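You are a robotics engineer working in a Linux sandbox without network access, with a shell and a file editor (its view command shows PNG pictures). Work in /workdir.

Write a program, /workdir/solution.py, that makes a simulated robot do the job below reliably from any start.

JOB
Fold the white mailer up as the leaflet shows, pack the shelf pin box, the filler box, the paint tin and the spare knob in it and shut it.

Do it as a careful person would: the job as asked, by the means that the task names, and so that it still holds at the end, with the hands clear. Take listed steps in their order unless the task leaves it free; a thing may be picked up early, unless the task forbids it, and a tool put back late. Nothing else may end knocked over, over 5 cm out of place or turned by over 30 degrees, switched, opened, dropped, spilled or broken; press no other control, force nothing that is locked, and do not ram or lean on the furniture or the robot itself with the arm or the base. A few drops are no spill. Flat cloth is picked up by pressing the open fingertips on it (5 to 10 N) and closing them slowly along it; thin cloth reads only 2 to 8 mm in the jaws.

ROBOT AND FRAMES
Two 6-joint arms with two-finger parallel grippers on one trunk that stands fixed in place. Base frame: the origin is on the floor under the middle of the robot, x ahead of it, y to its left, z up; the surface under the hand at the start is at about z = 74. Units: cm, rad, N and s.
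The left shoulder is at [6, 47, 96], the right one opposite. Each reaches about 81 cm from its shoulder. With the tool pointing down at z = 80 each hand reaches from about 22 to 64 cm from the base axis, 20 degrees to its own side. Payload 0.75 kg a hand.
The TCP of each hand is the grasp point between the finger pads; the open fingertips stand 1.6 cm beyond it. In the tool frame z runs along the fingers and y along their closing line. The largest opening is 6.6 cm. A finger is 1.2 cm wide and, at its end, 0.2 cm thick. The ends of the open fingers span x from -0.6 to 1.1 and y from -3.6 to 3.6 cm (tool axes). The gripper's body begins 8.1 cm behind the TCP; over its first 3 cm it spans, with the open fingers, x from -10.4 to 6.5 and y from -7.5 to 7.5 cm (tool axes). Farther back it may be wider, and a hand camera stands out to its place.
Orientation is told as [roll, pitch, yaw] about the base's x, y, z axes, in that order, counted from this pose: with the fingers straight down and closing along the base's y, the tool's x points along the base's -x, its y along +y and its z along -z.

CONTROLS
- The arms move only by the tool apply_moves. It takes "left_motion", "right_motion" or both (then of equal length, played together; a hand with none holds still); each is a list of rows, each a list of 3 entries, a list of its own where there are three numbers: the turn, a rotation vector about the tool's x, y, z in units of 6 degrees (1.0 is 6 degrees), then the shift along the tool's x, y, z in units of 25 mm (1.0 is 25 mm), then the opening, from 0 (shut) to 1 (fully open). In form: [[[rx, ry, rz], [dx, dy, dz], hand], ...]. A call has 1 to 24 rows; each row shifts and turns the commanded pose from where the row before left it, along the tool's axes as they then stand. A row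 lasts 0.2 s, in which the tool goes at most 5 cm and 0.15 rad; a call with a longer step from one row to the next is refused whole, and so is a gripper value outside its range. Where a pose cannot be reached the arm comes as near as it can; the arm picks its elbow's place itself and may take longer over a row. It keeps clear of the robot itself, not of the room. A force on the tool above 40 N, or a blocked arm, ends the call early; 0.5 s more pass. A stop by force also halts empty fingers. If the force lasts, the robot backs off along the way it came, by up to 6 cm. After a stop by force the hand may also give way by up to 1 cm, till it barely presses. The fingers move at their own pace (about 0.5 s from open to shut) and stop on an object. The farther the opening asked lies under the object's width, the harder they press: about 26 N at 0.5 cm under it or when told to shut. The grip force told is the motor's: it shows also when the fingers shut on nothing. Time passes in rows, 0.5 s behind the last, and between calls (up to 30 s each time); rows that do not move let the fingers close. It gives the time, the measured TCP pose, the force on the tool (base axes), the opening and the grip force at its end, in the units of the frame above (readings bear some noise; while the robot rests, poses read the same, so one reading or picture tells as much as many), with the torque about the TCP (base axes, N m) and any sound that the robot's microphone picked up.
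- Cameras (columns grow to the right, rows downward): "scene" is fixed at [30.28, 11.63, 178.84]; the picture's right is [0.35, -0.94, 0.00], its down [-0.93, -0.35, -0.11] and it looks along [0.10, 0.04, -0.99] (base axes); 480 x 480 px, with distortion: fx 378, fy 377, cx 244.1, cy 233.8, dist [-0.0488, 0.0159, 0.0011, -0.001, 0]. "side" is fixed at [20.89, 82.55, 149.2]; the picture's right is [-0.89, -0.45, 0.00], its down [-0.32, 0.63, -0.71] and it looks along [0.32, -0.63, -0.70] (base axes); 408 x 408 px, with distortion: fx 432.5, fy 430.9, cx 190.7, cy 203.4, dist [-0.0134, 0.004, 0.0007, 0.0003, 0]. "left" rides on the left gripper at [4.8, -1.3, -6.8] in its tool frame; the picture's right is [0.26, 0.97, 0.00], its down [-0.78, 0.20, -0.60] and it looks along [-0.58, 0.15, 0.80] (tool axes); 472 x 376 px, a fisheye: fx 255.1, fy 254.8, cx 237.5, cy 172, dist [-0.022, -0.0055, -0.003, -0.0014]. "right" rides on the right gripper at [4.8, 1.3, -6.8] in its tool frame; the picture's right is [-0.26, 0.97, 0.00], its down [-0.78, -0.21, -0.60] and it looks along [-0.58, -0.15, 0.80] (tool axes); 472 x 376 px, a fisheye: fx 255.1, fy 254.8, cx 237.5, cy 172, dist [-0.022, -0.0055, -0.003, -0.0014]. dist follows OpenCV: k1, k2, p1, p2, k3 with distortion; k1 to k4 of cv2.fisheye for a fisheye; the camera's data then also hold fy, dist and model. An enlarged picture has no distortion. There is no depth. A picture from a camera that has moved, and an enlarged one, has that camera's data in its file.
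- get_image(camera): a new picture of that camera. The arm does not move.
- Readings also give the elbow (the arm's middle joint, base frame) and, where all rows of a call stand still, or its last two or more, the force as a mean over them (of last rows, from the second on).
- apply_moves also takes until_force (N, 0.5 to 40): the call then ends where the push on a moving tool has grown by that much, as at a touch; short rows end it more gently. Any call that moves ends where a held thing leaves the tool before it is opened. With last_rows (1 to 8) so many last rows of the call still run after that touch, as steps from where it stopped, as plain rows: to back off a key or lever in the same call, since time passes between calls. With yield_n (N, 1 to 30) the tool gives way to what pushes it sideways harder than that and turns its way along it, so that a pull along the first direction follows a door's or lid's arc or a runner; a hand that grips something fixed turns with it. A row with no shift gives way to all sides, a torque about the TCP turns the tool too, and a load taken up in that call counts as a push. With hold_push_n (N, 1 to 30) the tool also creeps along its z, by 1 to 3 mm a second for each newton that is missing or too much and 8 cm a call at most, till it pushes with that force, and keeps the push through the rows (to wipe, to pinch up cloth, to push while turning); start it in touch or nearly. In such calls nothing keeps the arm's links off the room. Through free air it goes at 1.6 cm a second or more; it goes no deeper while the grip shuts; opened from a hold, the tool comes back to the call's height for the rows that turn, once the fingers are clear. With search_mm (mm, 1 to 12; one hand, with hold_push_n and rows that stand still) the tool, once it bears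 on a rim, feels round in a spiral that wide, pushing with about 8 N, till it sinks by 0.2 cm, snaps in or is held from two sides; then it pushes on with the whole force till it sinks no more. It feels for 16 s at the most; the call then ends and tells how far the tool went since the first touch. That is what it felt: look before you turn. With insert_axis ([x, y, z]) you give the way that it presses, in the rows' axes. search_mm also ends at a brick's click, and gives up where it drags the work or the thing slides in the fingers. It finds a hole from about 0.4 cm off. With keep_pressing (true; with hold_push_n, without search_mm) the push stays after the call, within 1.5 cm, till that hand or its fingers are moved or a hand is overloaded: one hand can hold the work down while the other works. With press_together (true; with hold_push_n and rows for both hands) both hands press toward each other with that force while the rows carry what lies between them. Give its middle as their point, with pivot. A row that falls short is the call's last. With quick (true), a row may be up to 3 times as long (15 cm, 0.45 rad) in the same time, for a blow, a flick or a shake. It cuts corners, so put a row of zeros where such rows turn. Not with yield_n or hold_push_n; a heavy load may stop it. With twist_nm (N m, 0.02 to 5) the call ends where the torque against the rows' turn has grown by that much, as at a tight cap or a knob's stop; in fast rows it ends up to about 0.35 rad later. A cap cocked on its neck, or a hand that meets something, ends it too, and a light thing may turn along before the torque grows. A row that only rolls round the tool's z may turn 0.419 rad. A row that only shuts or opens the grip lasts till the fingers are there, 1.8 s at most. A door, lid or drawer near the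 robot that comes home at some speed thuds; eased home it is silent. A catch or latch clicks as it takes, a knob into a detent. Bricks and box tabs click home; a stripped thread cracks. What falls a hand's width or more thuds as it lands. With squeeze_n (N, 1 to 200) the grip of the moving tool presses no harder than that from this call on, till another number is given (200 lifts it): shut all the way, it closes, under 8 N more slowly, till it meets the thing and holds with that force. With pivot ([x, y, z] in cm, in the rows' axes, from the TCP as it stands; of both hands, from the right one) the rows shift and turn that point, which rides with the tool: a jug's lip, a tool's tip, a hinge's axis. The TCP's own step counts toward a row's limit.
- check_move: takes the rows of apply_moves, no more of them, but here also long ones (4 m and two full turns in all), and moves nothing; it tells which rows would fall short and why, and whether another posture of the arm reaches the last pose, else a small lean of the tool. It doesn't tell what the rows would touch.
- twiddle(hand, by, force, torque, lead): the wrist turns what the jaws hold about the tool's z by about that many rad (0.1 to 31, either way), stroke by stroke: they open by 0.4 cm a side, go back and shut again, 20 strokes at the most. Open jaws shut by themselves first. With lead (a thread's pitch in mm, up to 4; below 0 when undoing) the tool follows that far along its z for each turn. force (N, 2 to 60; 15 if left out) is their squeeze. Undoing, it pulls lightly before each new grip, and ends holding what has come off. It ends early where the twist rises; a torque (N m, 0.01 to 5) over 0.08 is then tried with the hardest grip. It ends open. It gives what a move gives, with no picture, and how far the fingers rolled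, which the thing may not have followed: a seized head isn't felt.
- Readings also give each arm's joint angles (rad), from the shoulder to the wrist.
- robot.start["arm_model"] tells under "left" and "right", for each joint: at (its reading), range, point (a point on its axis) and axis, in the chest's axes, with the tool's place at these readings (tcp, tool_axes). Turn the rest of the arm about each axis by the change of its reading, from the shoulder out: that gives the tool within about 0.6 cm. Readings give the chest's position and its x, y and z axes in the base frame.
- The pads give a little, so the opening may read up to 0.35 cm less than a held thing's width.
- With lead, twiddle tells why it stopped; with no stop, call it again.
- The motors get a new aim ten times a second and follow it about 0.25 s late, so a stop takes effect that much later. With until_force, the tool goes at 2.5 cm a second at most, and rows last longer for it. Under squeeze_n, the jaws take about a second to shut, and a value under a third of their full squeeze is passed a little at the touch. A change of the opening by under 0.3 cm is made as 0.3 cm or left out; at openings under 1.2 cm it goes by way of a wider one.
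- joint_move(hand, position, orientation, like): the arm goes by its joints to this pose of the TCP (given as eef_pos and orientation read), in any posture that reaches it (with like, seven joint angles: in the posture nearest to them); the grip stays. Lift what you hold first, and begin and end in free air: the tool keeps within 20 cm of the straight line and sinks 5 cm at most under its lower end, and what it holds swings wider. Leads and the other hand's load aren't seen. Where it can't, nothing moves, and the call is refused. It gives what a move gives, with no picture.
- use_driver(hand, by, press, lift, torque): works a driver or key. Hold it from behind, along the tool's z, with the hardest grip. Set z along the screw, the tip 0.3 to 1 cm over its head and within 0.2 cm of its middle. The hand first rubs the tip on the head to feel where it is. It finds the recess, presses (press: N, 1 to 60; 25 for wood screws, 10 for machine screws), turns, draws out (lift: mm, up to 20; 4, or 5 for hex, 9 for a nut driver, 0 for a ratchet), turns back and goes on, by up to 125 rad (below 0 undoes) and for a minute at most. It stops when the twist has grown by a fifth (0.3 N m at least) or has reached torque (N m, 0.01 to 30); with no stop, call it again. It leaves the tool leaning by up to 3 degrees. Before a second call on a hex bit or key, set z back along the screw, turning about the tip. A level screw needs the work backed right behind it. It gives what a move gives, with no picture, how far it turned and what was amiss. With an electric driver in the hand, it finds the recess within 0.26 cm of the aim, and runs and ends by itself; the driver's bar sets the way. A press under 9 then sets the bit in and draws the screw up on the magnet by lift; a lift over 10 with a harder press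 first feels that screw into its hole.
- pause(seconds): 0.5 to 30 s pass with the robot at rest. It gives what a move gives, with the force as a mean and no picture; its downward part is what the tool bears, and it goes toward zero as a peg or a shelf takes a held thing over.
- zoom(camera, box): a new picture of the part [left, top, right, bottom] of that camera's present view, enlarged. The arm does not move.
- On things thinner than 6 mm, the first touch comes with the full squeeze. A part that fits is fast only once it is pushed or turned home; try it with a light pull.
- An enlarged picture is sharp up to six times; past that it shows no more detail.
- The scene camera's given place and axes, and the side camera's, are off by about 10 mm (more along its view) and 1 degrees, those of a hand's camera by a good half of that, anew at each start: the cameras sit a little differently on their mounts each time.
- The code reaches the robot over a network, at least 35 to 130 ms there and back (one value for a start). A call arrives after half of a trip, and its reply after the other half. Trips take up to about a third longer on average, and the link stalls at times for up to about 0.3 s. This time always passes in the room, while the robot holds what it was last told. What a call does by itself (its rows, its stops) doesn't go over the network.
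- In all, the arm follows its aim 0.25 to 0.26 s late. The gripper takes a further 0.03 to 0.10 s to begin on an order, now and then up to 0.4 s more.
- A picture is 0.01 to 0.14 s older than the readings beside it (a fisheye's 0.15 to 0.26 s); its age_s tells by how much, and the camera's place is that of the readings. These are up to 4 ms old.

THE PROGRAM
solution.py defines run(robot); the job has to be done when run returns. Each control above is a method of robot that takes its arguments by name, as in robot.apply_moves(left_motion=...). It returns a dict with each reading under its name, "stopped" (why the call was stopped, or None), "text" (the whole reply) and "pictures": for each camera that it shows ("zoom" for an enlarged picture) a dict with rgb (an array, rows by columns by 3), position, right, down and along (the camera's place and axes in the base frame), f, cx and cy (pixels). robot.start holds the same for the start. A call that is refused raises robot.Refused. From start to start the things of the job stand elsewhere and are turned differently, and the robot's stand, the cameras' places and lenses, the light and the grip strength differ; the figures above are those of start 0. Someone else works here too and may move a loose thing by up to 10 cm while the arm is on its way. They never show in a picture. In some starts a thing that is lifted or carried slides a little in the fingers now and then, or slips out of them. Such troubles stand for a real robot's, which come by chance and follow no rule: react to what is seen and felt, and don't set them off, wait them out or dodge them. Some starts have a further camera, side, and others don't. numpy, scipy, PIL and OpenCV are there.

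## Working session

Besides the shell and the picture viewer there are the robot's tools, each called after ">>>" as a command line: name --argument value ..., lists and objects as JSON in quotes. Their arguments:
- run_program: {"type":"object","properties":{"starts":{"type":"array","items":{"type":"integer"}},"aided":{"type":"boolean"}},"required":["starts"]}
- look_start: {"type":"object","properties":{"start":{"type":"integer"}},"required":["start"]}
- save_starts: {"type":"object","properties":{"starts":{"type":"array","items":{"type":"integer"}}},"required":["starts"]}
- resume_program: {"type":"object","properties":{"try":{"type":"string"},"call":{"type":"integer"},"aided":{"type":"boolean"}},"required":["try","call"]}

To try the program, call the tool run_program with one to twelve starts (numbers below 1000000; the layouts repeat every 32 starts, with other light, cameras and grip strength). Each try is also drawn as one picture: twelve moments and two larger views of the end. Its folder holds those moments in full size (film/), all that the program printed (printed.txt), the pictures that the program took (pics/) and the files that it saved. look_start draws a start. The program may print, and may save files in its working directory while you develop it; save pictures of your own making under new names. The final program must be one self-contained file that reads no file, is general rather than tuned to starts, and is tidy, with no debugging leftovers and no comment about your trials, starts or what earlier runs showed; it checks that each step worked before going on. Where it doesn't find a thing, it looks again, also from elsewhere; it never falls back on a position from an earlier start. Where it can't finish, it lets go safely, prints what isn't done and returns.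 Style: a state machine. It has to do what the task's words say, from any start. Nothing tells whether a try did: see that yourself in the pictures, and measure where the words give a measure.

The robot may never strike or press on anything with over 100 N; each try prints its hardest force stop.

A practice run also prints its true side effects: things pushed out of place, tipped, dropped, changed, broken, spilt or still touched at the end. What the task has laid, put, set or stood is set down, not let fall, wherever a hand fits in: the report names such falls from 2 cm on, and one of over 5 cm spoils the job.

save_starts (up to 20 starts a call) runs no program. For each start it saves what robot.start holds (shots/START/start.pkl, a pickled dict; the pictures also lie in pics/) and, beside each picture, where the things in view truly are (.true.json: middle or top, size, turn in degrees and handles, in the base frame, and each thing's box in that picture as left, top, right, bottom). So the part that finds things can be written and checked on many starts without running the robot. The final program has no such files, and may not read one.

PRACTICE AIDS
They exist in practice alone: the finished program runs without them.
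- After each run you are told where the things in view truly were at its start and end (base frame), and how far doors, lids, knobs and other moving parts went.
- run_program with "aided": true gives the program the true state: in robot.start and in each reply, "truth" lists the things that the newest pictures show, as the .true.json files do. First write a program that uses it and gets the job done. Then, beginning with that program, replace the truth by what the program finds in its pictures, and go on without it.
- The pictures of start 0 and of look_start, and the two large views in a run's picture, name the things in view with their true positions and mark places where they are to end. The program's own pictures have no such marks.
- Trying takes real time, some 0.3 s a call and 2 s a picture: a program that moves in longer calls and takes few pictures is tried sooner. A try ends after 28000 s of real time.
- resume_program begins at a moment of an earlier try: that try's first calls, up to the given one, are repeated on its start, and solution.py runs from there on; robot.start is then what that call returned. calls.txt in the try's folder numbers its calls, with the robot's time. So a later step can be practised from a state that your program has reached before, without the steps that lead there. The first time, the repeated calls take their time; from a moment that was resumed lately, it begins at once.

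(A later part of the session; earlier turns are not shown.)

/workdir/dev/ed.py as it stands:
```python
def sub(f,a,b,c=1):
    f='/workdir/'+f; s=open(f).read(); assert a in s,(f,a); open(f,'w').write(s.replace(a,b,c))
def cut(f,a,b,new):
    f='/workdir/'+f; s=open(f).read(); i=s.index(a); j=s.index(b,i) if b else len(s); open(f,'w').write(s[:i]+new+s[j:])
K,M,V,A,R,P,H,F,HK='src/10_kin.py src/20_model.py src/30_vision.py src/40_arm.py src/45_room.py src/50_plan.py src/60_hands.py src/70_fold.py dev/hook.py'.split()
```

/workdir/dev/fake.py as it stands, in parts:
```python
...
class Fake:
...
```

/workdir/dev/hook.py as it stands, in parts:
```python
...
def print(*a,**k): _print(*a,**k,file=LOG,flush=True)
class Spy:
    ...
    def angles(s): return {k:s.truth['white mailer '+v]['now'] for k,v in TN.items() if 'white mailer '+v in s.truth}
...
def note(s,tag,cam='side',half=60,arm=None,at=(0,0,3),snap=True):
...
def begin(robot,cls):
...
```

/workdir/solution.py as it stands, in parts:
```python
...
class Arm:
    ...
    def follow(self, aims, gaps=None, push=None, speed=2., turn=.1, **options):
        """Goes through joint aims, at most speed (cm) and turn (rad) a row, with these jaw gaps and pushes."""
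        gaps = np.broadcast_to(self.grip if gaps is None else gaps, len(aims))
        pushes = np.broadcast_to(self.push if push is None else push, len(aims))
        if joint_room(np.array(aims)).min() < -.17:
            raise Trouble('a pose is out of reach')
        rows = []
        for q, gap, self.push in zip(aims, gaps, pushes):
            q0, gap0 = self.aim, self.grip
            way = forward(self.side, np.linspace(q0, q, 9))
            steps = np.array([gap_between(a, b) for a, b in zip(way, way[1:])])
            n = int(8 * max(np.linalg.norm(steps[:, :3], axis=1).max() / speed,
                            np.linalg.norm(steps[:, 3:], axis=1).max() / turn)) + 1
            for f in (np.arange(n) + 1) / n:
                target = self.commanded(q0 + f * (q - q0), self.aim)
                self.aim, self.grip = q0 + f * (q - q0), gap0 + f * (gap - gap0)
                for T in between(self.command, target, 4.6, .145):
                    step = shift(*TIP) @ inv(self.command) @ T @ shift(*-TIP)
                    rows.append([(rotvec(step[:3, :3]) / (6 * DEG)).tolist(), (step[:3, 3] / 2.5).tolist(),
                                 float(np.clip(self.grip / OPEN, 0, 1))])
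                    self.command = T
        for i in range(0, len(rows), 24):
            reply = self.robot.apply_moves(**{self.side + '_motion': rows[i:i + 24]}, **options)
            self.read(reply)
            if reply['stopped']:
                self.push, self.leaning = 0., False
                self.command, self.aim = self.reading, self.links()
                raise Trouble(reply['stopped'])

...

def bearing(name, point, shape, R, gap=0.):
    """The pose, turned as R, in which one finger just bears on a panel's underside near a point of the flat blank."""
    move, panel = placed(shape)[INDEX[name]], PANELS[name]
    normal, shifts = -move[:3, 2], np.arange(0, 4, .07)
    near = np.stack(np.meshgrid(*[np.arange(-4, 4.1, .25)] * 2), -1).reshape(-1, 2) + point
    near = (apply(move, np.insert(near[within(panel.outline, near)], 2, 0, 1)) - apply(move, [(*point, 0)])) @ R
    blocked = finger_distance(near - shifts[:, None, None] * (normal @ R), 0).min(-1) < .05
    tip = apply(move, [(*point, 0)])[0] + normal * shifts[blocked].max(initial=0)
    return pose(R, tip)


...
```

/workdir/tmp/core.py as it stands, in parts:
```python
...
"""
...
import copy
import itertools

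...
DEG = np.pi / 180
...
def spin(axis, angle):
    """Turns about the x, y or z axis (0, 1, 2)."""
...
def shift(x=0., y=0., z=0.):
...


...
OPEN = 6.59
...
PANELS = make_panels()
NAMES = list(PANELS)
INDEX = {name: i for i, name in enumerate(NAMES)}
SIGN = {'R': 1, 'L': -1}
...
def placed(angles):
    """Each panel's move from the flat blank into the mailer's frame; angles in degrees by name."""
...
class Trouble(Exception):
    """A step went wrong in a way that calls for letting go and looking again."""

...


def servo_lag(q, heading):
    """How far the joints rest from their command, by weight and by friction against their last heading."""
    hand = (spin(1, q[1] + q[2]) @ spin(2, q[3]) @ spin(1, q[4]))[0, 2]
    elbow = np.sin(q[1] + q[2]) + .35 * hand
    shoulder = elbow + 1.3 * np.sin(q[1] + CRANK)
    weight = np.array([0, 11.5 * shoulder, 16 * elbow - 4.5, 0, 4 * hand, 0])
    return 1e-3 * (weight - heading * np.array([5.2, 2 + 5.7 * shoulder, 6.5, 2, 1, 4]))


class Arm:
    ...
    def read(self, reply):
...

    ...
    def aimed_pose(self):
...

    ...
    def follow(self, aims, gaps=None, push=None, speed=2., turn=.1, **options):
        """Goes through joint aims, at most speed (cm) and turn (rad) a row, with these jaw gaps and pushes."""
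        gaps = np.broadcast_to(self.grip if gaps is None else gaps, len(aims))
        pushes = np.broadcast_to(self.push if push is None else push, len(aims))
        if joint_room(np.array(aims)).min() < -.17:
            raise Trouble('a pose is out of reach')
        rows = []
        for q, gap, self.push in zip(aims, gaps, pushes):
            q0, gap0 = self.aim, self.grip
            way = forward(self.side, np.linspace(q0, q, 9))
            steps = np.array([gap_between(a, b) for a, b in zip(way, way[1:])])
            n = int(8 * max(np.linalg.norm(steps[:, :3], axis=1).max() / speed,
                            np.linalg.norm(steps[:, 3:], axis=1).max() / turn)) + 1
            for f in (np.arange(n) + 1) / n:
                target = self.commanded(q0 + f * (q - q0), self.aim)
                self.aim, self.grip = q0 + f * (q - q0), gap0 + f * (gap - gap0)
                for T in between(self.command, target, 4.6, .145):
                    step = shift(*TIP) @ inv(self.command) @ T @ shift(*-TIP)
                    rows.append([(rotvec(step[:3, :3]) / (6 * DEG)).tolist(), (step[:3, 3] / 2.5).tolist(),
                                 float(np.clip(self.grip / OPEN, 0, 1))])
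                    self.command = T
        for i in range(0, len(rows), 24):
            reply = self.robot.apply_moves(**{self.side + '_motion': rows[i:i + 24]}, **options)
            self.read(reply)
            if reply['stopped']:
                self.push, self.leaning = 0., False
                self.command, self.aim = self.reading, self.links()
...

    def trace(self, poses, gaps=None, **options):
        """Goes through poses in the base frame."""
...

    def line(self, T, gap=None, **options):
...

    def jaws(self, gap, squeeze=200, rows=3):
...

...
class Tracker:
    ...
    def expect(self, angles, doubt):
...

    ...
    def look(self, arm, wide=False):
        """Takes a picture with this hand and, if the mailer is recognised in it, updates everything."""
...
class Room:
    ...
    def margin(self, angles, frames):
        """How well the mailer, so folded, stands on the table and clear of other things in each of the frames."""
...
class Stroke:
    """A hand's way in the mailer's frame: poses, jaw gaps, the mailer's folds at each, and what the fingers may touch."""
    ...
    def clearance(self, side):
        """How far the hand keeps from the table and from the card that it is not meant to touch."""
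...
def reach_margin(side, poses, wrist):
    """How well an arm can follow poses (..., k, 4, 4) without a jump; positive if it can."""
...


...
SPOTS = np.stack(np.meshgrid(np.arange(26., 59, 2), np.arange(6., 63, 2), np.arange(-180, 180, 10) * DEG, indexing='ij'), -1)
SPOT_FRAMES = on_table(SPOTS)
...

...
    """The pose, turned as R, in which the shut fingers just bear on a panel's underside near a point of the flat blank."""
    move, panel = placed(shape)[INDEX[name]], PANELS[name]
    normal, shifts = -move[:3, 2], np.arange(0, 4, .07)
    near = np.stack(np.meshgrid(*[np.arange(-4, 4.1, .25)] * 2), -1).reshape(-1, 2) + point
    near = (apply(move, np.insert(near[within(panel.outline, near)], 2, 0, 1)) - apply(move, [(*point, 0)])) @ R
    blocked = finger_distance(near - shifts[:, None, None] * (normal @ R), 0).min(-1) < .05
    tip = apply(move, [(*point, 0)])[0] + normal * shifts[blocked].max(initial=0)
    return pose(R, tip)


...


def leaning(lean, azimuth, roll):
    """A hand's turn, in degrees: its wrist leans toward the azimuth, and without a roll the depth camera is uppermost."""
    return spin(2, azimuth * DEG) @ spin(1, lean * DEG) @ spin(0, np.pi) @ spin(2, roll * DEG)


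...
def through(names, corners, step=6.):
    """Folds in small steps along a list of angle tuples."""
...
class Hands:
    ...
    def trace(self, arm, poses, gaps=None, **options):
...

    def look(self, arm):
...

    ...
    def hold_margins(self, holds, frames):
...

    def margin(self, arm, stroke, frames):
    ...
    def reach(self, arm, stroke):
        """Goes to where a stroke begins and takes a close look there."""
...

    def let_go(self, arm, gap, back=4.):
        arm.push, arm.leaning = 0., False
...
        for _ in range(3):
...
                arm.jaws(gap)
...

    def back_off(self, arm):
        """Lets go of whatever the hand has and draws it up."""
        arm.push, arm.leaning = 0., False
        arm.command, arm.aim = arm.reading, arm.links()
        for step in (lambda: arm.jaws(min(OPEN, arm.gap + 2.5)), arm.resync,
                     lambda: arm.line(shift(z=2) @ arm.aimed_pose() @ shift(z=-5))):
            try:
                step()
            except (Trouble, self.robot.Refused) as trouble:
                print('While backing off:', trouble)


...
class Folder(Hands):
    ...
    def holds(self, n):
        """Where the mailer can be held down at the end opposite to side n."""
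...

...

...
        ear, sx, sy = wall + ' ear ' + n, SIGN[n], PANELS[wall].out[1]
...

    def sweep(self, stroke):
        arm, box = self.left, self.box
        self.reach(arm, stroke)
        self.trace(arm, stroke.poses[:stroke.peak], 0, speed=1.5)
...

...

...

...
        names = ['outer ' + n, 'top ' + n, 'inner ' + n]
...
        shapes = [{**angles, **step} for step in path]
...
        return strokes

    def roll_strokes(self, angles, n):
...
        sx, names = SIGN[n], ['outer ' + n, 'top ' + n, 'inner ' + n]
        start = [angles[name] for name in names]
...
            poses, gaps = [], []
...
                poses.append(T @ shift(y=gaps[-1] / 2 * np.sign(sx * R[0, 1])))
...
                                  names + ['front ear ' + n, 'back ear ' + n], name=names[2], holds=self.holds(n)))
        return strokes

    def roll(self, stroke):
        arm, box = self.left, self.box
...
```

```bash
cd /workdir
python - <<'EOF'
exec(open('/workdir/dev/ed.py').read())
sub(A,'def servo_lag(','''class Slipped(Trouble):
    """What the fingers held has left them."""


def servo_lag(''')
sub(A,"raise Trouble(reply['stopped'])","raise (Slipped if 'left the tool' in reply['stopped'] else Trouble)(reply['stopped'])")
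cut(H,'    def let_go(','    def back_off(','''    def let_go(self, arm, gap, back=4.):
        arm.push, arm.leaning = 0., False
        away = arm.aimed_pose() @ shift(z=-back)
        for _ in range(3):
            with contextlib.suppress(Slipped):
                arm.jaws(gap)
                return arm.line(away)

''')
sub(K,'import copy\n','import contextlib\nimport copy\n')
sub(H,'def leaning(','''def push_stroke(name, point, shapes, turns, release, touch=(), **details):
    """The shut fingers bear on a panel through the shapes, and go back with it as far as the shape numbered release."""
    poses = [bearing(name, p, shape, R) for p, shape, R in zip(np.broadcast_to(point, (len(shapes), 2)), shapes, turns)]
    order = [*range(len(poses)), *range(len(poses) - 2, release - 1, -1)]
    first, last = (shift(*placed(shapes[k])[INDEX[name], :3, 2] * -.9) @ poses[k] for k in (0, release))
    return Stroke([first @ shift(z=-4), first, *(poses[k] for k in order), last @ shift(z=-5)], 0,
                  [shapes[k] for k in (0, 0, *order, release)], (name, *touch), name=name, peak=2 + len(poses), **details)


def leaning(''')
sub(H,"def bearing(name, point, shape, R, gap=0.):","def bearing(name, point, shape, R):")
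sub(H,"in which one finger just bears","in which the shut fingers just bear")
cut(F,'    def ear_strokes(','    def sweep(','''    def press_strokes(self, angles, wall, top, n):
        """Pushes a wall inward from above: the front one by its edge, the back one by the far end of its lid."""
        name, point = ('front', (2.5 * SIGN[n], -10)) if wall == 'front' else ('tuck', (2.5 * SIGN[n], 24.6))
        shapes = [{**angles, **step} for step in through([wall], [angles[wall], top], 5)]
        release = sum(shape[wall] < 84 for shape in shapes) - 1
        return [push_stroke(name, point, shapes, [leaning(lean, azimuth, roll)] * len(shapes), max(release, 0),
                            rest={wall: 88}, holds=self.holds(n))
                for lean, azimuth in ((0, 0), (20, -90), (25, 90 - 90 * SIGN[n])) for roll in (0, 90, 180, -90)]

    def ear_strokes(self, angles, wall, n, ways=None, rolls=(0, -45)):
        """Pushes an ear round, well past square."""
        ear, sx, sy = wall + ' ear ' + n, SIGN[n], PANELS[wall].out[1]
        path = through([ear, wall], [(angles[ear], angles[wall]), (angles[ear] + 25, 92), (110, 92), (153, 86)], 9)
        shapes, turned = [{**angles, **step} for step in path], np.array([step[ear] for step in path])
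        ways = ways or ([((14, -25), (24, 20))] if wall == 'front' else [((45, 0), (43, 34)), ((45, 0), (35, 48))])
        return [push_stroke(ear, (sx * 12.1, sy * 7.7), shapes,
                            [leaning(lean, 90 - sx * (90 + sy * azimuth), roll)
                             for lean, azimuth in first + np.subtract(last, first) * turned[:, None] / 153],
                            max((turned < 80).sum() - 1, 0), rest={ear: 86, wall: angles[wall] - 4}, holds=self.holds(n))
                for first, last in ways for roll in rolls]

''')
cut(F,'    def roll_strokes(',None,'''    def side_turns(self, n, shapes):
        """For both ways round of the hand: where along the side it works, and its turns, upright at the end."""
        turned = [shape['outer ' + n] + shape['top ' + n] + shape['inner ' + n] for shape in shapes]
        return [(y, [spin(0, np.interp(now, (130, 190), (0, aslant)) * DEG)
                     @ leaning(np.interp(now, (105, 175), (38, 0)), 90 - 90 * SIGN[n], roll * SIGN[n]) for now in turned])
                for roll, y, aslant in ((-90, -.5, 0), (90, -2.8, 10))]

    def raise_strokes(self, angles, n):
        """Takes a side up by its raised edge until the outer wall stands."""
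        names = ['outer ' + n, 'top ' + n, 'inner ' + n]
        outer, top, inner = (angles[name] for name in names)
        path = through(names, [(outer, top, inner), (max(outer, 8), 10, 45), (max(outer, 40), 12, 52), (89, 12, 50)], 6)
        shapes = [{**angles, **step} for step in path]
        along = np.interp([sum(step.values()) for step in path], (20, 65), (19.9, 18.9)) * SIGN[n]
        strokes = [push_stroke(names[2], np.c_[along, 0 * along + y], shapes, turns, sum(step[names[0]] < 42 for step in path),
                               names, rest=dict(zip(names, (50, 2, 30))), holds=self.holds(n))
                   for y, turns in self.side_turns(n, shapes)]
        for stroke in strokes:
            stroke.poses[:, 2, 3] = np.maximum(stroke.poses[:, 2, 3], .6)
            stroke.poses[:2, 0, 3] += SIGN[n]
        return strokes

    def roll_strokes(self, angles, n):
        """The inner finger wipes the wall's top over the ears and takes the inner wall down; the outer one backs it."""
        sx, names = SIGN[n], ['outer ' + n, 'top ' + n, 'inner ' + n]
        start = [angles[name] for name in names]
        path = through(names + ['at'], [(*start, 16.1), (90, start[1] + 8, start[2] + 8, 16.1), (90, 55, 36, 16.4), (90, 82, 32, 17.2),
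                                        (90, 88, 45, 18.3), (90, 90, 62, 18.8), (90, 90, 74, 18.9)], 5)
        shapes, strokes = [{**angles, **step} for step in path], []
        for y, turns in self.side_turns(n, shapes):
            poses, gaps = [], []
            for shape, R in zip(shapes, turns):
                T, now = bearing(names[2], (sx * shape['at'], y), shape, R), sum(shape[name] for name in names)
                gaps.append(np.clip(np.interp(now, (150, 185, 225), (7.6, 11, 9.05)) - sx * T[0, 3], 0, OPEN))
                poses.append(T @ shift(y=gaps[-1] / 2 * np.sign(sx * R[0, 1])))
            strokes.append(Stroke([shift(2 * sx, 0, 2) @ poses[0], shift(x=sx) @ poses[0], *poses], [0, 0] + gaps, [angles] * 2 + shapes,
                                  names + ['front ear ' + n, 'back ear ' + n], name=names[2], holds=self.holds(n)))
        return strokes

    def roll(self, stroke):
        arm, box = self.left, self.box
        self.reach(arm, stroke)
        for part in np.array_split(np.arange(len(stroke.poses)), 8):
            self.trace(arm, stroke.poses[part], stroke.gaps[part], speed=.7)
            self.note('roll ' + '/'.join('%.0f' % stroke.shapes[part[-1]][k] for k in stroke.touch[:3]))
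        shut = shift(x=(8.5 - abs(stroke.poses[-1, 0, 3])) * np.sign(stroke.poses[-1, 0, 3])) @ stroke.poses[-1]
        self.trace(arm, [shut], .9, speed=.3, squeeze_n=30)
        arm.jaws(0, 30, 6)
        self.note('squeezed')
        arm.follow([arm.aim] * 4, push=10)
        self.note('pushed')
        self.let_go(arm, 3, 7)
        box.expect(dict.fromkeys(stroke.touch, 90), 4)
        self.look(arm)
''')
EOF
cat src/[1-8]*.py > tmp/core.py
cat > dev/t15.py <<'EOF'
__name__='x'
exec(open('/workdir/dev/t14.py').read())
j=begin(Fake(29),Folder); j.room.front=24
A={**dict.fromkeys(NAMES[1:],0.),'front':88,'back':87}; j.box.angles=A; st=j.room.margin(A,SPOT_FRAMES)
sel=(SPOTS[...,1]<42)&(st>0)&(abs(abs(SPOTS[...,2])-90*DEG)<45*DEG)
for n in 'LR':
  hm=j.hold_margins(j.holds(n),SPOT_FRAMES)[1].max(-1); idx=sel&(hm>.1); FRS=SPOT_FRAMES[idx]; print(n,len(FRS))
  cnt=lambda s,br:int((reach_margin('left',FRS[:,None]@s.poses[s.keys],br)>.1).sum())
  for wall in('back','front'):
    print(' press',wall,[(i,round(float(s.clearance('left')),1),cnt(s,1),cnt(s,-1)) for i,s in enumerate(j.press_strokes({**A,wall:60},wall,153,n)) if s.clearance('left')>.2])
  for wall in('back','front'):
    out=[]
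    cands=[((l0,a0),(l1,a1)) for l0 in(40,48,56) for a0 in(0,15,30) for l1 in(35,45) for a1 in(35,50,65)] if wall=='back' else [((14,-25),(24,20)),((14,-25),(24,0))]
    for w in cands:
      for roll in(0,45,-45):
        s=j.ear_strokes(A,wall,n,[w],[roll])[0]; c=s.clearance('left')
        if c>(.8 if wall=='back' else 0):
          for br in(1,-1): out.append((cnt(s,br),w,roll,br,round(float(c),1)))
    print(n,wall,*sorted(out)[::-1][:6],sep='\n   ')
    A[wall+' ear '+n]=85
  for nm,S in(('raise',j.raise_strokes({**A,'inner '+n:20},n)),('roll',j.roll_strokes({**A,'inner '+n:30,'outer '+n:50},n))): print(nm,[(round(float(s.clearance('left')),1),cnt(s,1)) for s in S])
  for wall in('back','front'): A[wall+' ear '+n]=0
EOF
time python dev/t15.py 2>&1 | cut -c1-300
```

```text
begin TRUE [46.4, 25.6, 74.1] -66 
L 617
 press back [(0, 3.1, 23, 0), (1, 2.9, 63, 0), (2, 3.1, 38, 0), (3, 2.9, 10, 0), (4, 3.1, 122, 3), (5, 3.2, 105, 0), (6, 3.1, 15, 0), (7, 3.2, 86, 0), (8, 3.0, 65, 43), (9, 2.9, 13, 8), (10, 3.0, 51, 41), (11, 2.9, 89, 6)]
 press front [(3, 1.4, 89, 0), (4, 1.4, 172, 71), (5, 2.9, 165, 23), (6, 2.9, 90, 44), (7, 2.9, 123, 61), (9, 1.3, 231, 308)]
L
   back
   (198, ((40, 30), (35, 65)), 45, -1, 0.8)
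   (196, ((48, 30), (35, 65)), -45, -1, 1.1)
   (189, ((48, 30), (35, 65)), -45, 1, 1.1)
   (186, ((48, 30), (35, 65)), 45, -1, 1.1)
   (172, ((56, 30), (35, 65)), -45, -1, 1.0)
   (165, ((56, 30), (35, 65)), -45, 1, 1.0)
L
   front
   (419, ((14, -25), (24, 0)), 0, 1, 0.2)
   (200, ((14, -25), (24, 0)), 45, -1, 1.0)
   (200, ((14, -25), (24, 0)), 0, -1, 0.2)
   (199, ((14, -25), (24, 20)), 45, -1, 1.0)
   (171, ((14, -25), (24, 0)), 45, 1, 1.0)
   (55, ((14, -25), (24, 20)), 45, 1, 1.0)
raise [(1.1, 65), (0.2, 398)]
roll [(0.1, 17), (-0.1, 462)]
R 621
 press back [(0, 3.1, 53, 0), (1, 2.9, 3, 0), (2, 3.1, 62, 0), (3, 2.9, 75, 0), (4, 3.1, 9, 0), (5, 3.2, 32, 0), (6, 3.1, 43, 0), (7, 3.2, 30, 0), (8, 3.0, 86, 61), (9, 2.9, 28, 38), (10, 3.0, 91, 63), (11, 2.9, 108, 10)]
 press front [(3, 1.4, 499, 0), (4, 1.4, 155, 0), (5, 2.9, 314, 0), (6, 2.9, 309, 0), (7, 2.9, 311, 0), (11, 1.3, 474, 122)]
R
   back
   (359, ((40, 30), (35, 65)), -45, 1, 0.8)
   (330, ((48, 30), (35, 65)), -45, 1, 1.4)
   (322, ((48, 15), (35, 65)), -45, 1, 1.0)
   (316, ((40, 30), (45, 65)), -45, 1, 0.8)
   (303, ((56, 15), (35, 65)), -45, 1, 1.5)
   (302, ((40, 15), (45, 65)), -45, 1, 0.9)
R
   front
   (471, ((14, -25), (24, 0)), -45, 1, 1.0)
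   (466, ((14, -25), (24, 0)), 0, 1, 0.2)
   (427, ((14, -25), (24, 20)), -45, 1, 0.4)
   (32, ((14, -25), (24, 0)), -45, -1, 1.0)
   (29, ((14, -25), (24, 0)), 0, -1, 0.2)
   (0, ((14, -25), (24, 20)), -45, -1, 0.4)
raise [(0.5, 389), (0.2, 26)]
roll [(0.1, 514), (-0.1, 2)]
real	0m30.465s
user	0m27.442s
sys	0m2.835s
```

```bash
cd /workdir && ls && ls src dev && wc -l src/*.py
```

```text
dev
log.txt
looks.pkl
pics
runs
shots
solution.py
src
start0
tmp
dev:
b.sh
dbg.py
e1.py
e2.py
e3.py
ed.py
fake.py
fcal.py
hook.py
lib0.py
lib1.py
mont.py
probe.py
t1.py
t10.py
t11.py
t12.py
t13.py
t14.py
t15.py
t16.py
t2.py
t3.py
t4.py
t5.py
t6.py
t7.py
t8.py
t9.py
top.py
vis0.py
vl.py

src:
10_kin.py
20_model.py
30_vision.py
40_arm.py
45_room.py
50_plan.py
60_hands.py
70_fold.py
  203 src/10_kin.py
  127 src/20_model.py
  218 src/30_vision.py
  220 src/40_arm.py
   92 src/45_room.py
  130 src/50_plan.py
  328 src/60_hands.py
  180 src/70_fold.py
 1498 total
```

```bash
cd /workdir && cat src/10_kin.py src/20_model.py
```

```text
"""Folds the white mailer, packs it and shuts it.

Lengths are in cm. A pose is a 4 x 4 matrix; a hand's pose is that of the point between its fingertips.
The mailer's frame lies under the middle of its floor, with x along the box and y toward the lid.
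"""
import contextlib
import copy
import itertools

import cv2
import numpy as np
from scipy.spatial.transform import Rotation

DEG = np.pi / 180
EX, EY, EZ = np.eye(3)
TABLE = 74.0


# ---------------------------------------------------------------- geometry

def unit(v):
    v = np.asarray(v, float)
    return v / (np.linalg.norm(v, axis=-1, keepdims=True) + 1e-12)


def wrap(a):
    return (a + np.pi) % (2 * np.pi) - np.pi


def rot(v):
    v = np.asarray(v, float)
    return Rotation.from_rotvec(v.reshape(-1, 3)).as_matrix().reshape(*v.shape, 3)


def rotvec(R):
    return Rotation.from_matrix(R.reshape(-1, 3, 3)).as_rotvec().reshape(R.shape[:-1])


def spin(axis, angle):
    """Turns about the x, y or z axis (0, 1, 2)."""
    R = np.zeros(np.shape(angle) + (3, 3))
    i, j = (axis + 1) % 3, (axis + 2) % 3
    R[..., axis, axis] = 1
    R[..., i, i] = R[..., j, j] = np.cos(angle)
    R[..., j, i] = np.sin(angle)
    R[..., i, j] = -R[..., j, i]
    return R


def pose(R=np.eye(3), p=(0, 0, 0)):
    T = np.zeros(np.broadcast_shapes(np.shape(R)[:-2], np.shape(p)[:-1]) + (4, 4))
    T[..., :3, :3], T[..., :3, 3], T[..., 3, 3] = R, p, 1
    return T


def shift(x=0., y=0., z=0.):
    return pose(p=(x, y, z))


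def inv(T):
    R = np.swapaxes(T[..., :3, :3], -1, -2)
    return pose(R, -(R @ T[..., :3, 3:])[..., 0])


def apply(T, points):
    return np.asarray(points, float) @ np.swapaxes(T[..., :3, :3], -1, -2) + T[..., None, :3, 3]


def about(point, turn):
    R = rot(turn)
    return pose(R, point - R @ point)


def aimed(tip, fingers, closing):
    """A hand's pose from its tip, the way its fingers point and their closing line."""
    z = unit(fingers)
    y = unit(closing - z * (z @ closing))
    return pose(np.c_[np.cross(y, z), y, z], tip)


def on_table(spot):
    """The frame of a thing at spot = (x, y, yaw)."""
    spot = np.asarray(spot, float)
    return pose(spin(2, spot[..., 2]), spot * [1, 1, 0] + TABLE * EZ)


def gap_between(A, B):
    """The shift and the turn, in the outer axes, that take pose A to pose B."""
    return np.r_[B[:3, 3] - A[:3, 3], rotvec(B[:3, :3] @ A[:3, :3].T)]


def nudged(T, d):
    return pose(rot(d[3:]) @ T[..., :3, :3], T[..., :3, 3] + d[:3])


def between(A, B, step=1.5, turn=8 * DEG):
    """Poses on the straight way from A (left out) to B."""
    d = gap_between(A, B)
    n = int(max(np.linalg.norm(d[:3]) / step, np.linalg.norm(d[3:]) / turn)) + 1
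    return [nudged(A, d * (k + 1) / n) for k in range(n)]


FLIP = pose(spin(2, np.pi))


# ---------------------------------------------------------------- the arms' kinematics

SHOULDER = {'left': np.array([6., 47., 96.]), 'right': np.array([6., -47., 96.])}
UPPER, CRANK, FORE = np.hypot(5.955, 30), np.arctan2(5.955, 30), 30.
TIP = np.array([.3, 0, 1.6])
HAND = TIP + 19.98 * EZ
DOWN = np.diag([-1., 1., -1.])
JOINT_LOW = np.array([-2.9, -1.7, .55, -2.9, -1.72, -2.9])
JOINT_HIGH = np.array([2.9, 1.17, 2.95, 2.9, 2.1, 2.9])
STRAIGHT = .2    # a wrist bent by less cannot follow a path
OPEN = 6.59


def elbow_and_wrist(side, q):
    heading = np.stack([np.cos(q[..., 0]), np.sin(q[..., 0]), 0 * q[..., 0]], -1)
    a, b = q[..., 1:2] + CRANK, q[..., 1:2] + q[..., 2:3]
    elbow = SHOULDER[side] + UPPER * (np.sin(a) * heading + np.cos(a) * EZ)
    return elbow, elbow + FORE * (np.sin(b) * heading + np.cos(b) * EZ)


def forward(side, q):
    R = (spin(2, q[..., 0]) @ spin(1, q[..., 1] + q[..., 2]) @ spin(2, q[..., 3])
         @ spin(1, q[..., 4]) @ spin(2, q[..., 5]))
    return pose(R, elbow_and_wrist(side, q)[1] + R @ HAND)


def inverse(side, T, wrist=1):
    """The joint angles for a pose, with the wrist bent down (1) or up (-1); the arm is stretched toward one too far."""
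    d = T[..., :3, 3] - T[..., :3, :3] @ HAND - SHOULDER[side]
    waist = np.arctan2(d[..., 1], d[..., 0])
    bend = np.arccos(np.clip(((d ** 2).sum(-1) - UPPER ** 2 - FORE ** 2) / (2 * UPPER * FORE), -1, 1))
    lean = (np.arctan2(np.hypot(d[..., 0], d[..., 1]), d[..., 2])
            - np.arctan2(FORE * np.sin(bend), UPPER + FORE * np.cos(bend)))
    M = np.swapaxes(spin(2, waist) @ spin(1, lean + bend), -1, -2) @ T[..., :3, :3]
    return np.stack([waist, lean - CRANK, bend + CRANK, np.arctan2(wrist * M[..., 1, 2], wrist * M[..., 0, 2]),
                     wrist * np.arccos(np.clip(M[..., 2, 2], -1, 1)),
                     np.arctan2(wrist * M[..., 2, 1], -wrist * M[..., 2, 0])], -1)


def joint_room(q):
    """How far the joints are from the ends of their useful ranges."""
    return np.minimum(np.minimum(q - JOINT_LOW, JOINT_HIGH - q).min(-1), abs(q[..., 4]) - STRAIGHT)


def tip_jacobian(side, q):
    return (forward(side, q + 1e-5 * np.eye(6))[:, :3, 3] - forward(side, q)[:3, 3]).T / 1e-5


# ---------------------------------------------------------------- the hand's shape

def hand_boxes(side):
    """Rail, depth camera, its bracket, hand camera and wrist, as low and high corners."""
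    y = (-2.6, 0) if side == 'left' else (0, 2.6)
    return np.array([[(-2.8, -7.5, -12.1), (1.7, 7.5, -9.7)], [(-10.7, -2.2, -14.6), (-5.8, 2.2, -10.9)],
                     [(-6, -2, -16), (0, 2, -12)], [(3.2, y[0], -11.1), (6.2, y[1], -8.4)],
                     [(-3.5, -3.5, -23), (3, 3.5, -12)]])


def body_distance(side, points):
    """From points in the hand's frame to the hand without its fingers."""
    nearest = np.inf
    for low, high in hand_boxes(side):
        out = np.maximum(low - points, points - high)
        nearest = np.minimum(nearest, np.linalg.norm(np.maximum(out, 0), axis=-1) + np.minimum(out.max(-1), 0))
    return nearest


def finger_distance(points, gap):
    x, y, back = points[..., 0], abs(points[..., 1]) - gap / 2, -points[..., 2]
    depth = np.clip(back, 0, 6.5)
    out = np.stack([np.maximum(x - .5 - .2 * depth, -x - .5 - .35 * depth),
                    np.maximum(.096 * depth - y, y - .2 - .42 * depth), np.maximum(-back, back - 10)], -1)
    return np.linalg.norm(np.maximum(out, 0), axis=-1) + np.minimum(out.max(-1), 0)


def body_corners(side):
    return np.array([[box[i, 0], box[j, 1], box[k, 2]] for box in hand_boxes(side)
                     for i in (0, 1) for j in (0, 1) for k in (0, 1)])


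def finger_corners(gap):
    return np.array([[x, s * (gap / 2 + y), z] for s in (1, -1)
                     for x, y, z in ((-.5, 0, 0), (.5, 0, 0), (-2.2, 2.9, -6.5), (1.5, 2.9, -6.5))])


def arm_outline(side, q, gap):
    """Points on an arm and its hand, for the other arm to keep clear of."""
    elbow, wrist = elbow_and_wrist(side, q)
    corners = np.vstack([body_corners(side), finger_corners(gap)])
    spine = np.vstack([np.linspace(SHOULDER[side], elbow, 8), np.linspace(elbow, wrist, 10)])
    return np.vstack([apply(forward(side, q), corners), *(spine + 4 * e for e in np.vstack([np.eye(3), -np.eye(3)]))])


def segment_distance(a, b, points):
    d = (b - a)[..., None, :]
    r = points - a[..., None, :]
    t = np.clip((r * d).sum(-1) / (d * d).sum(-1), 0, 1)
    return np.linalg.norm(r - t[..., None] * d, axis=-1)


# ---------------------------------------------------------------- the mailer

HALF = .15


class Panel:
    """A piece of the blank, as it lies when flat: its crease, its cut edges and its outline."""

    def __init__(self, parent, crease, out, cuts, outline=None):
        self.parent = parent
        self.crease = np.array([*crease, HALF])
        self.out = np.array([*out, 0.])
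        self.axis = np.cross(self.out, EZ)
        self.cuts = [np.array(c, float) for c in cuts]
        corners = np.vstack(self.cuts) if outline is None else np.array(outline)
        self.outline = cv2.convexHull(corners.astype(np.float32))[:, 0].astype(float)


def make_panels():
    def mirror(line, sx, sy):
        return [(sx * x, sy * y) for x, y in (line if sx * sy > 0 else line[::-1])]

    def oblong(x0, x1, y0, y1):
        return [(x0, y0), (x1, y0), (x1, y1), (x0, y1)]

    slot = [(7.97, 1.72), (7.97, 3.98), (8.43, 3.98), (8.43, 1.72), (7.97, 1.72)]
    notch = [(-1.08 * np.cos(t), -11.2 + 1.08 * np.sin(t)) for t in np.linspace(0, np.pi, 7)]
    tuck = [(7.31, 21.85), (7.27, 25.03), (6.96, 25.97), (6.12, 26.76), (5.04, 27.05)]
    ear = [(8.6, 5.77), (13.16, 5.77), (13.53, 6.14), (13.54, 9.44), (11.05, 10.86), (8.6, 11.04)]
    wing = [(7.82, 11.57), (8.7, 11.77), (9.75, 12.38), (10.75, 13.31), (11.77, 14.61), (12.66, 16),
            (12.68, 19.42), (7.82, 21.13)]
    inner = [(20.99, 1.98), (21.28, 2.07), (21.28, 3.6), (20.99, 3.69), (20.99, 4.83), (15.31, 5.12)]
    panels = {
        'floor': Panel(None, (0, 0), (1, 0), [mirror(slot, a, b) for a in (1, -1) for b in (1, -1)],
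                       oblong(-8.83, 8.83, -5.4, 5.4)),
        'front': Panel('floor', (0, -5.4), (0, -1), [[(-8.5, -11.2), *notch, (8.5, -11.2)]],
                       oblong(-8.5, 8.5, -11.2, -5.4)),
        'back': Panel('floor', (0, 5.4), (0, 1), [], oblong(-8.5, 8.5, 5.4, 11.2)),
        'lid': Panel('back', (0, 11.2), (0, 1), [], oblong(-7.75, 7.75, 11.2, 21.7)),
        'tuck': Panel('lid', (0, 21.7), (0, 1), [tuck + mirror(tuck, -1, 1)])}
    for s, n in ((1, 'R'), (-1, 'L')):
        panels['front ear ' + n] = Panel('front', (s * 8.49, -8), (s, 0), [mirror(ear, s, -1)])
        panels['back ear ' + n] = Panel('back', (s * 8.49, 8), (s, 0), [mirror(ear, s, 1)])
        panels['wing ' + n] = Panel('lid', (s * 7.75, 16), (s, 0), [mirror(wing, s, 1)])
        panels['outer ' + n] = Panel('floor', (s * 8.83, 0), (s, 0),
                                     [mirror([(14.64, 5.55), (8.83, 5.55)], s, b) for b in (1, -1)])
        panels['top ' + n] = Panel('outer ' + n, (s * 14.64, 0), (s, 0), [], oblong(s * 14.64, s * 15.31, -5.15, 5.15))
        panels['inner ' + n] = Panel('top ' + n, (s * 15.31, 0), (s, 0), [mirror(mirror(inner, 1, -1) + inner, s, 1)])
    return panels


PANELS = make_panels()
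NAMES = list(PANELS)
INDEX = {name: i for i, name in enumerate(NAMES)}
SIGN = {'R': 1, 'L': -1}


def carried_by(name):
    """Which panels turn along when this one's crease is folded."""
    def hangs(n):
        return n == name or n is not None and hangs(PANELS[n].parent)
    return np.array([hangs(n) for n in NAMES])


CARRIED = np.array([carried_by(name) for name in NAMES])


def placed(angles):
    """Each panel's move from the flat blank into the mailer's frame; angles in degrees by name."""
    moves = [np.eye(4)]
    for name in NAMES[1:]:
        p = PANELS[name]
        moves.append(moves[INDEX[p.parent]] @ about(p.crease, p.axis * angles.get(name, 0.) * DEG))
    return np.array(moves)


def moved(moves, points, owner):
    return np.einsum('nij,nj->ni', moves[owner, :3, :3], points) + moves[owner, :3, 3]


def within(outline, xy, margin=0.):
    edge = unit(np.roll(outline, -1, 0) - outline)
    return (edge[:, 0] * (xy[:, None, 1] - outline[:, 1]) - edge[:, 1] * (xy[:, None, 0] - outline[:, 0]) >= margin).all(1)


def along_lines(lines, step):
    """Points on lines of the flat blank, with the outward normals there."""
    points, normals = [], []
    for line in lines:
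        for a, b in zip(line[:-1], line[1:]):
            length = np.linalg.norm(b - a)
            if length > .4:
                n = max(1, int(length / step))
                points += [[*(a + (k + .5) / n * (b - a)), HALF] for k in range(n)]
                normals += [[(b - a)[1] / length, (a - b)[0] / length, 0]] * n
    return np.reshape(points, (-1, 3)), np.reshape(normals, (-1, 3))


def card_points(step):
    """Points all over the card, and the panel of each."""
    grid = np.stack(np.meshgrid(np.arange(-21, 21.1, step), np.arange(-11, 27, step)), -1).reshape(-1, 2)
    parts = [np.vstack([np.insert(grid[within(p.outline, grid, .3)], 2, HALF, 1), np.insert(p.outline, 2, HALF, 1),
                        along_lines([np.vstack([p.outline, p.outline[:1]])], step * .7)[0]]) for p in PANELS.values()]
    return np.vstack(parts), np.repeat(np.arange(len(parts)), [len(p) for p in parts])


CARD, CARD_OWNER = card_points(1.5)


def card(angles):
    return moved(placed(angles), CARD, CARD_OWNER)


def faces(angles):
    return [apply(move, np.insert(panel.outline, 2, HALF, 1)) for move, panel in zip(placed(angles), PANELS.values())]


def on_panel(name, tip, toward_wrist):
    """The hand's pose, on the flat blank, for a pinch of that panel by its faces."""
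    return aimed([*tip, HALF], -np.array([*toward_wrist, 0.]), EZ)


def sprung_back(angle):
    """Where a crease comes to rest after it was held at this angle."""
    return max(0., min(angle - 16, .59 * angle))
```

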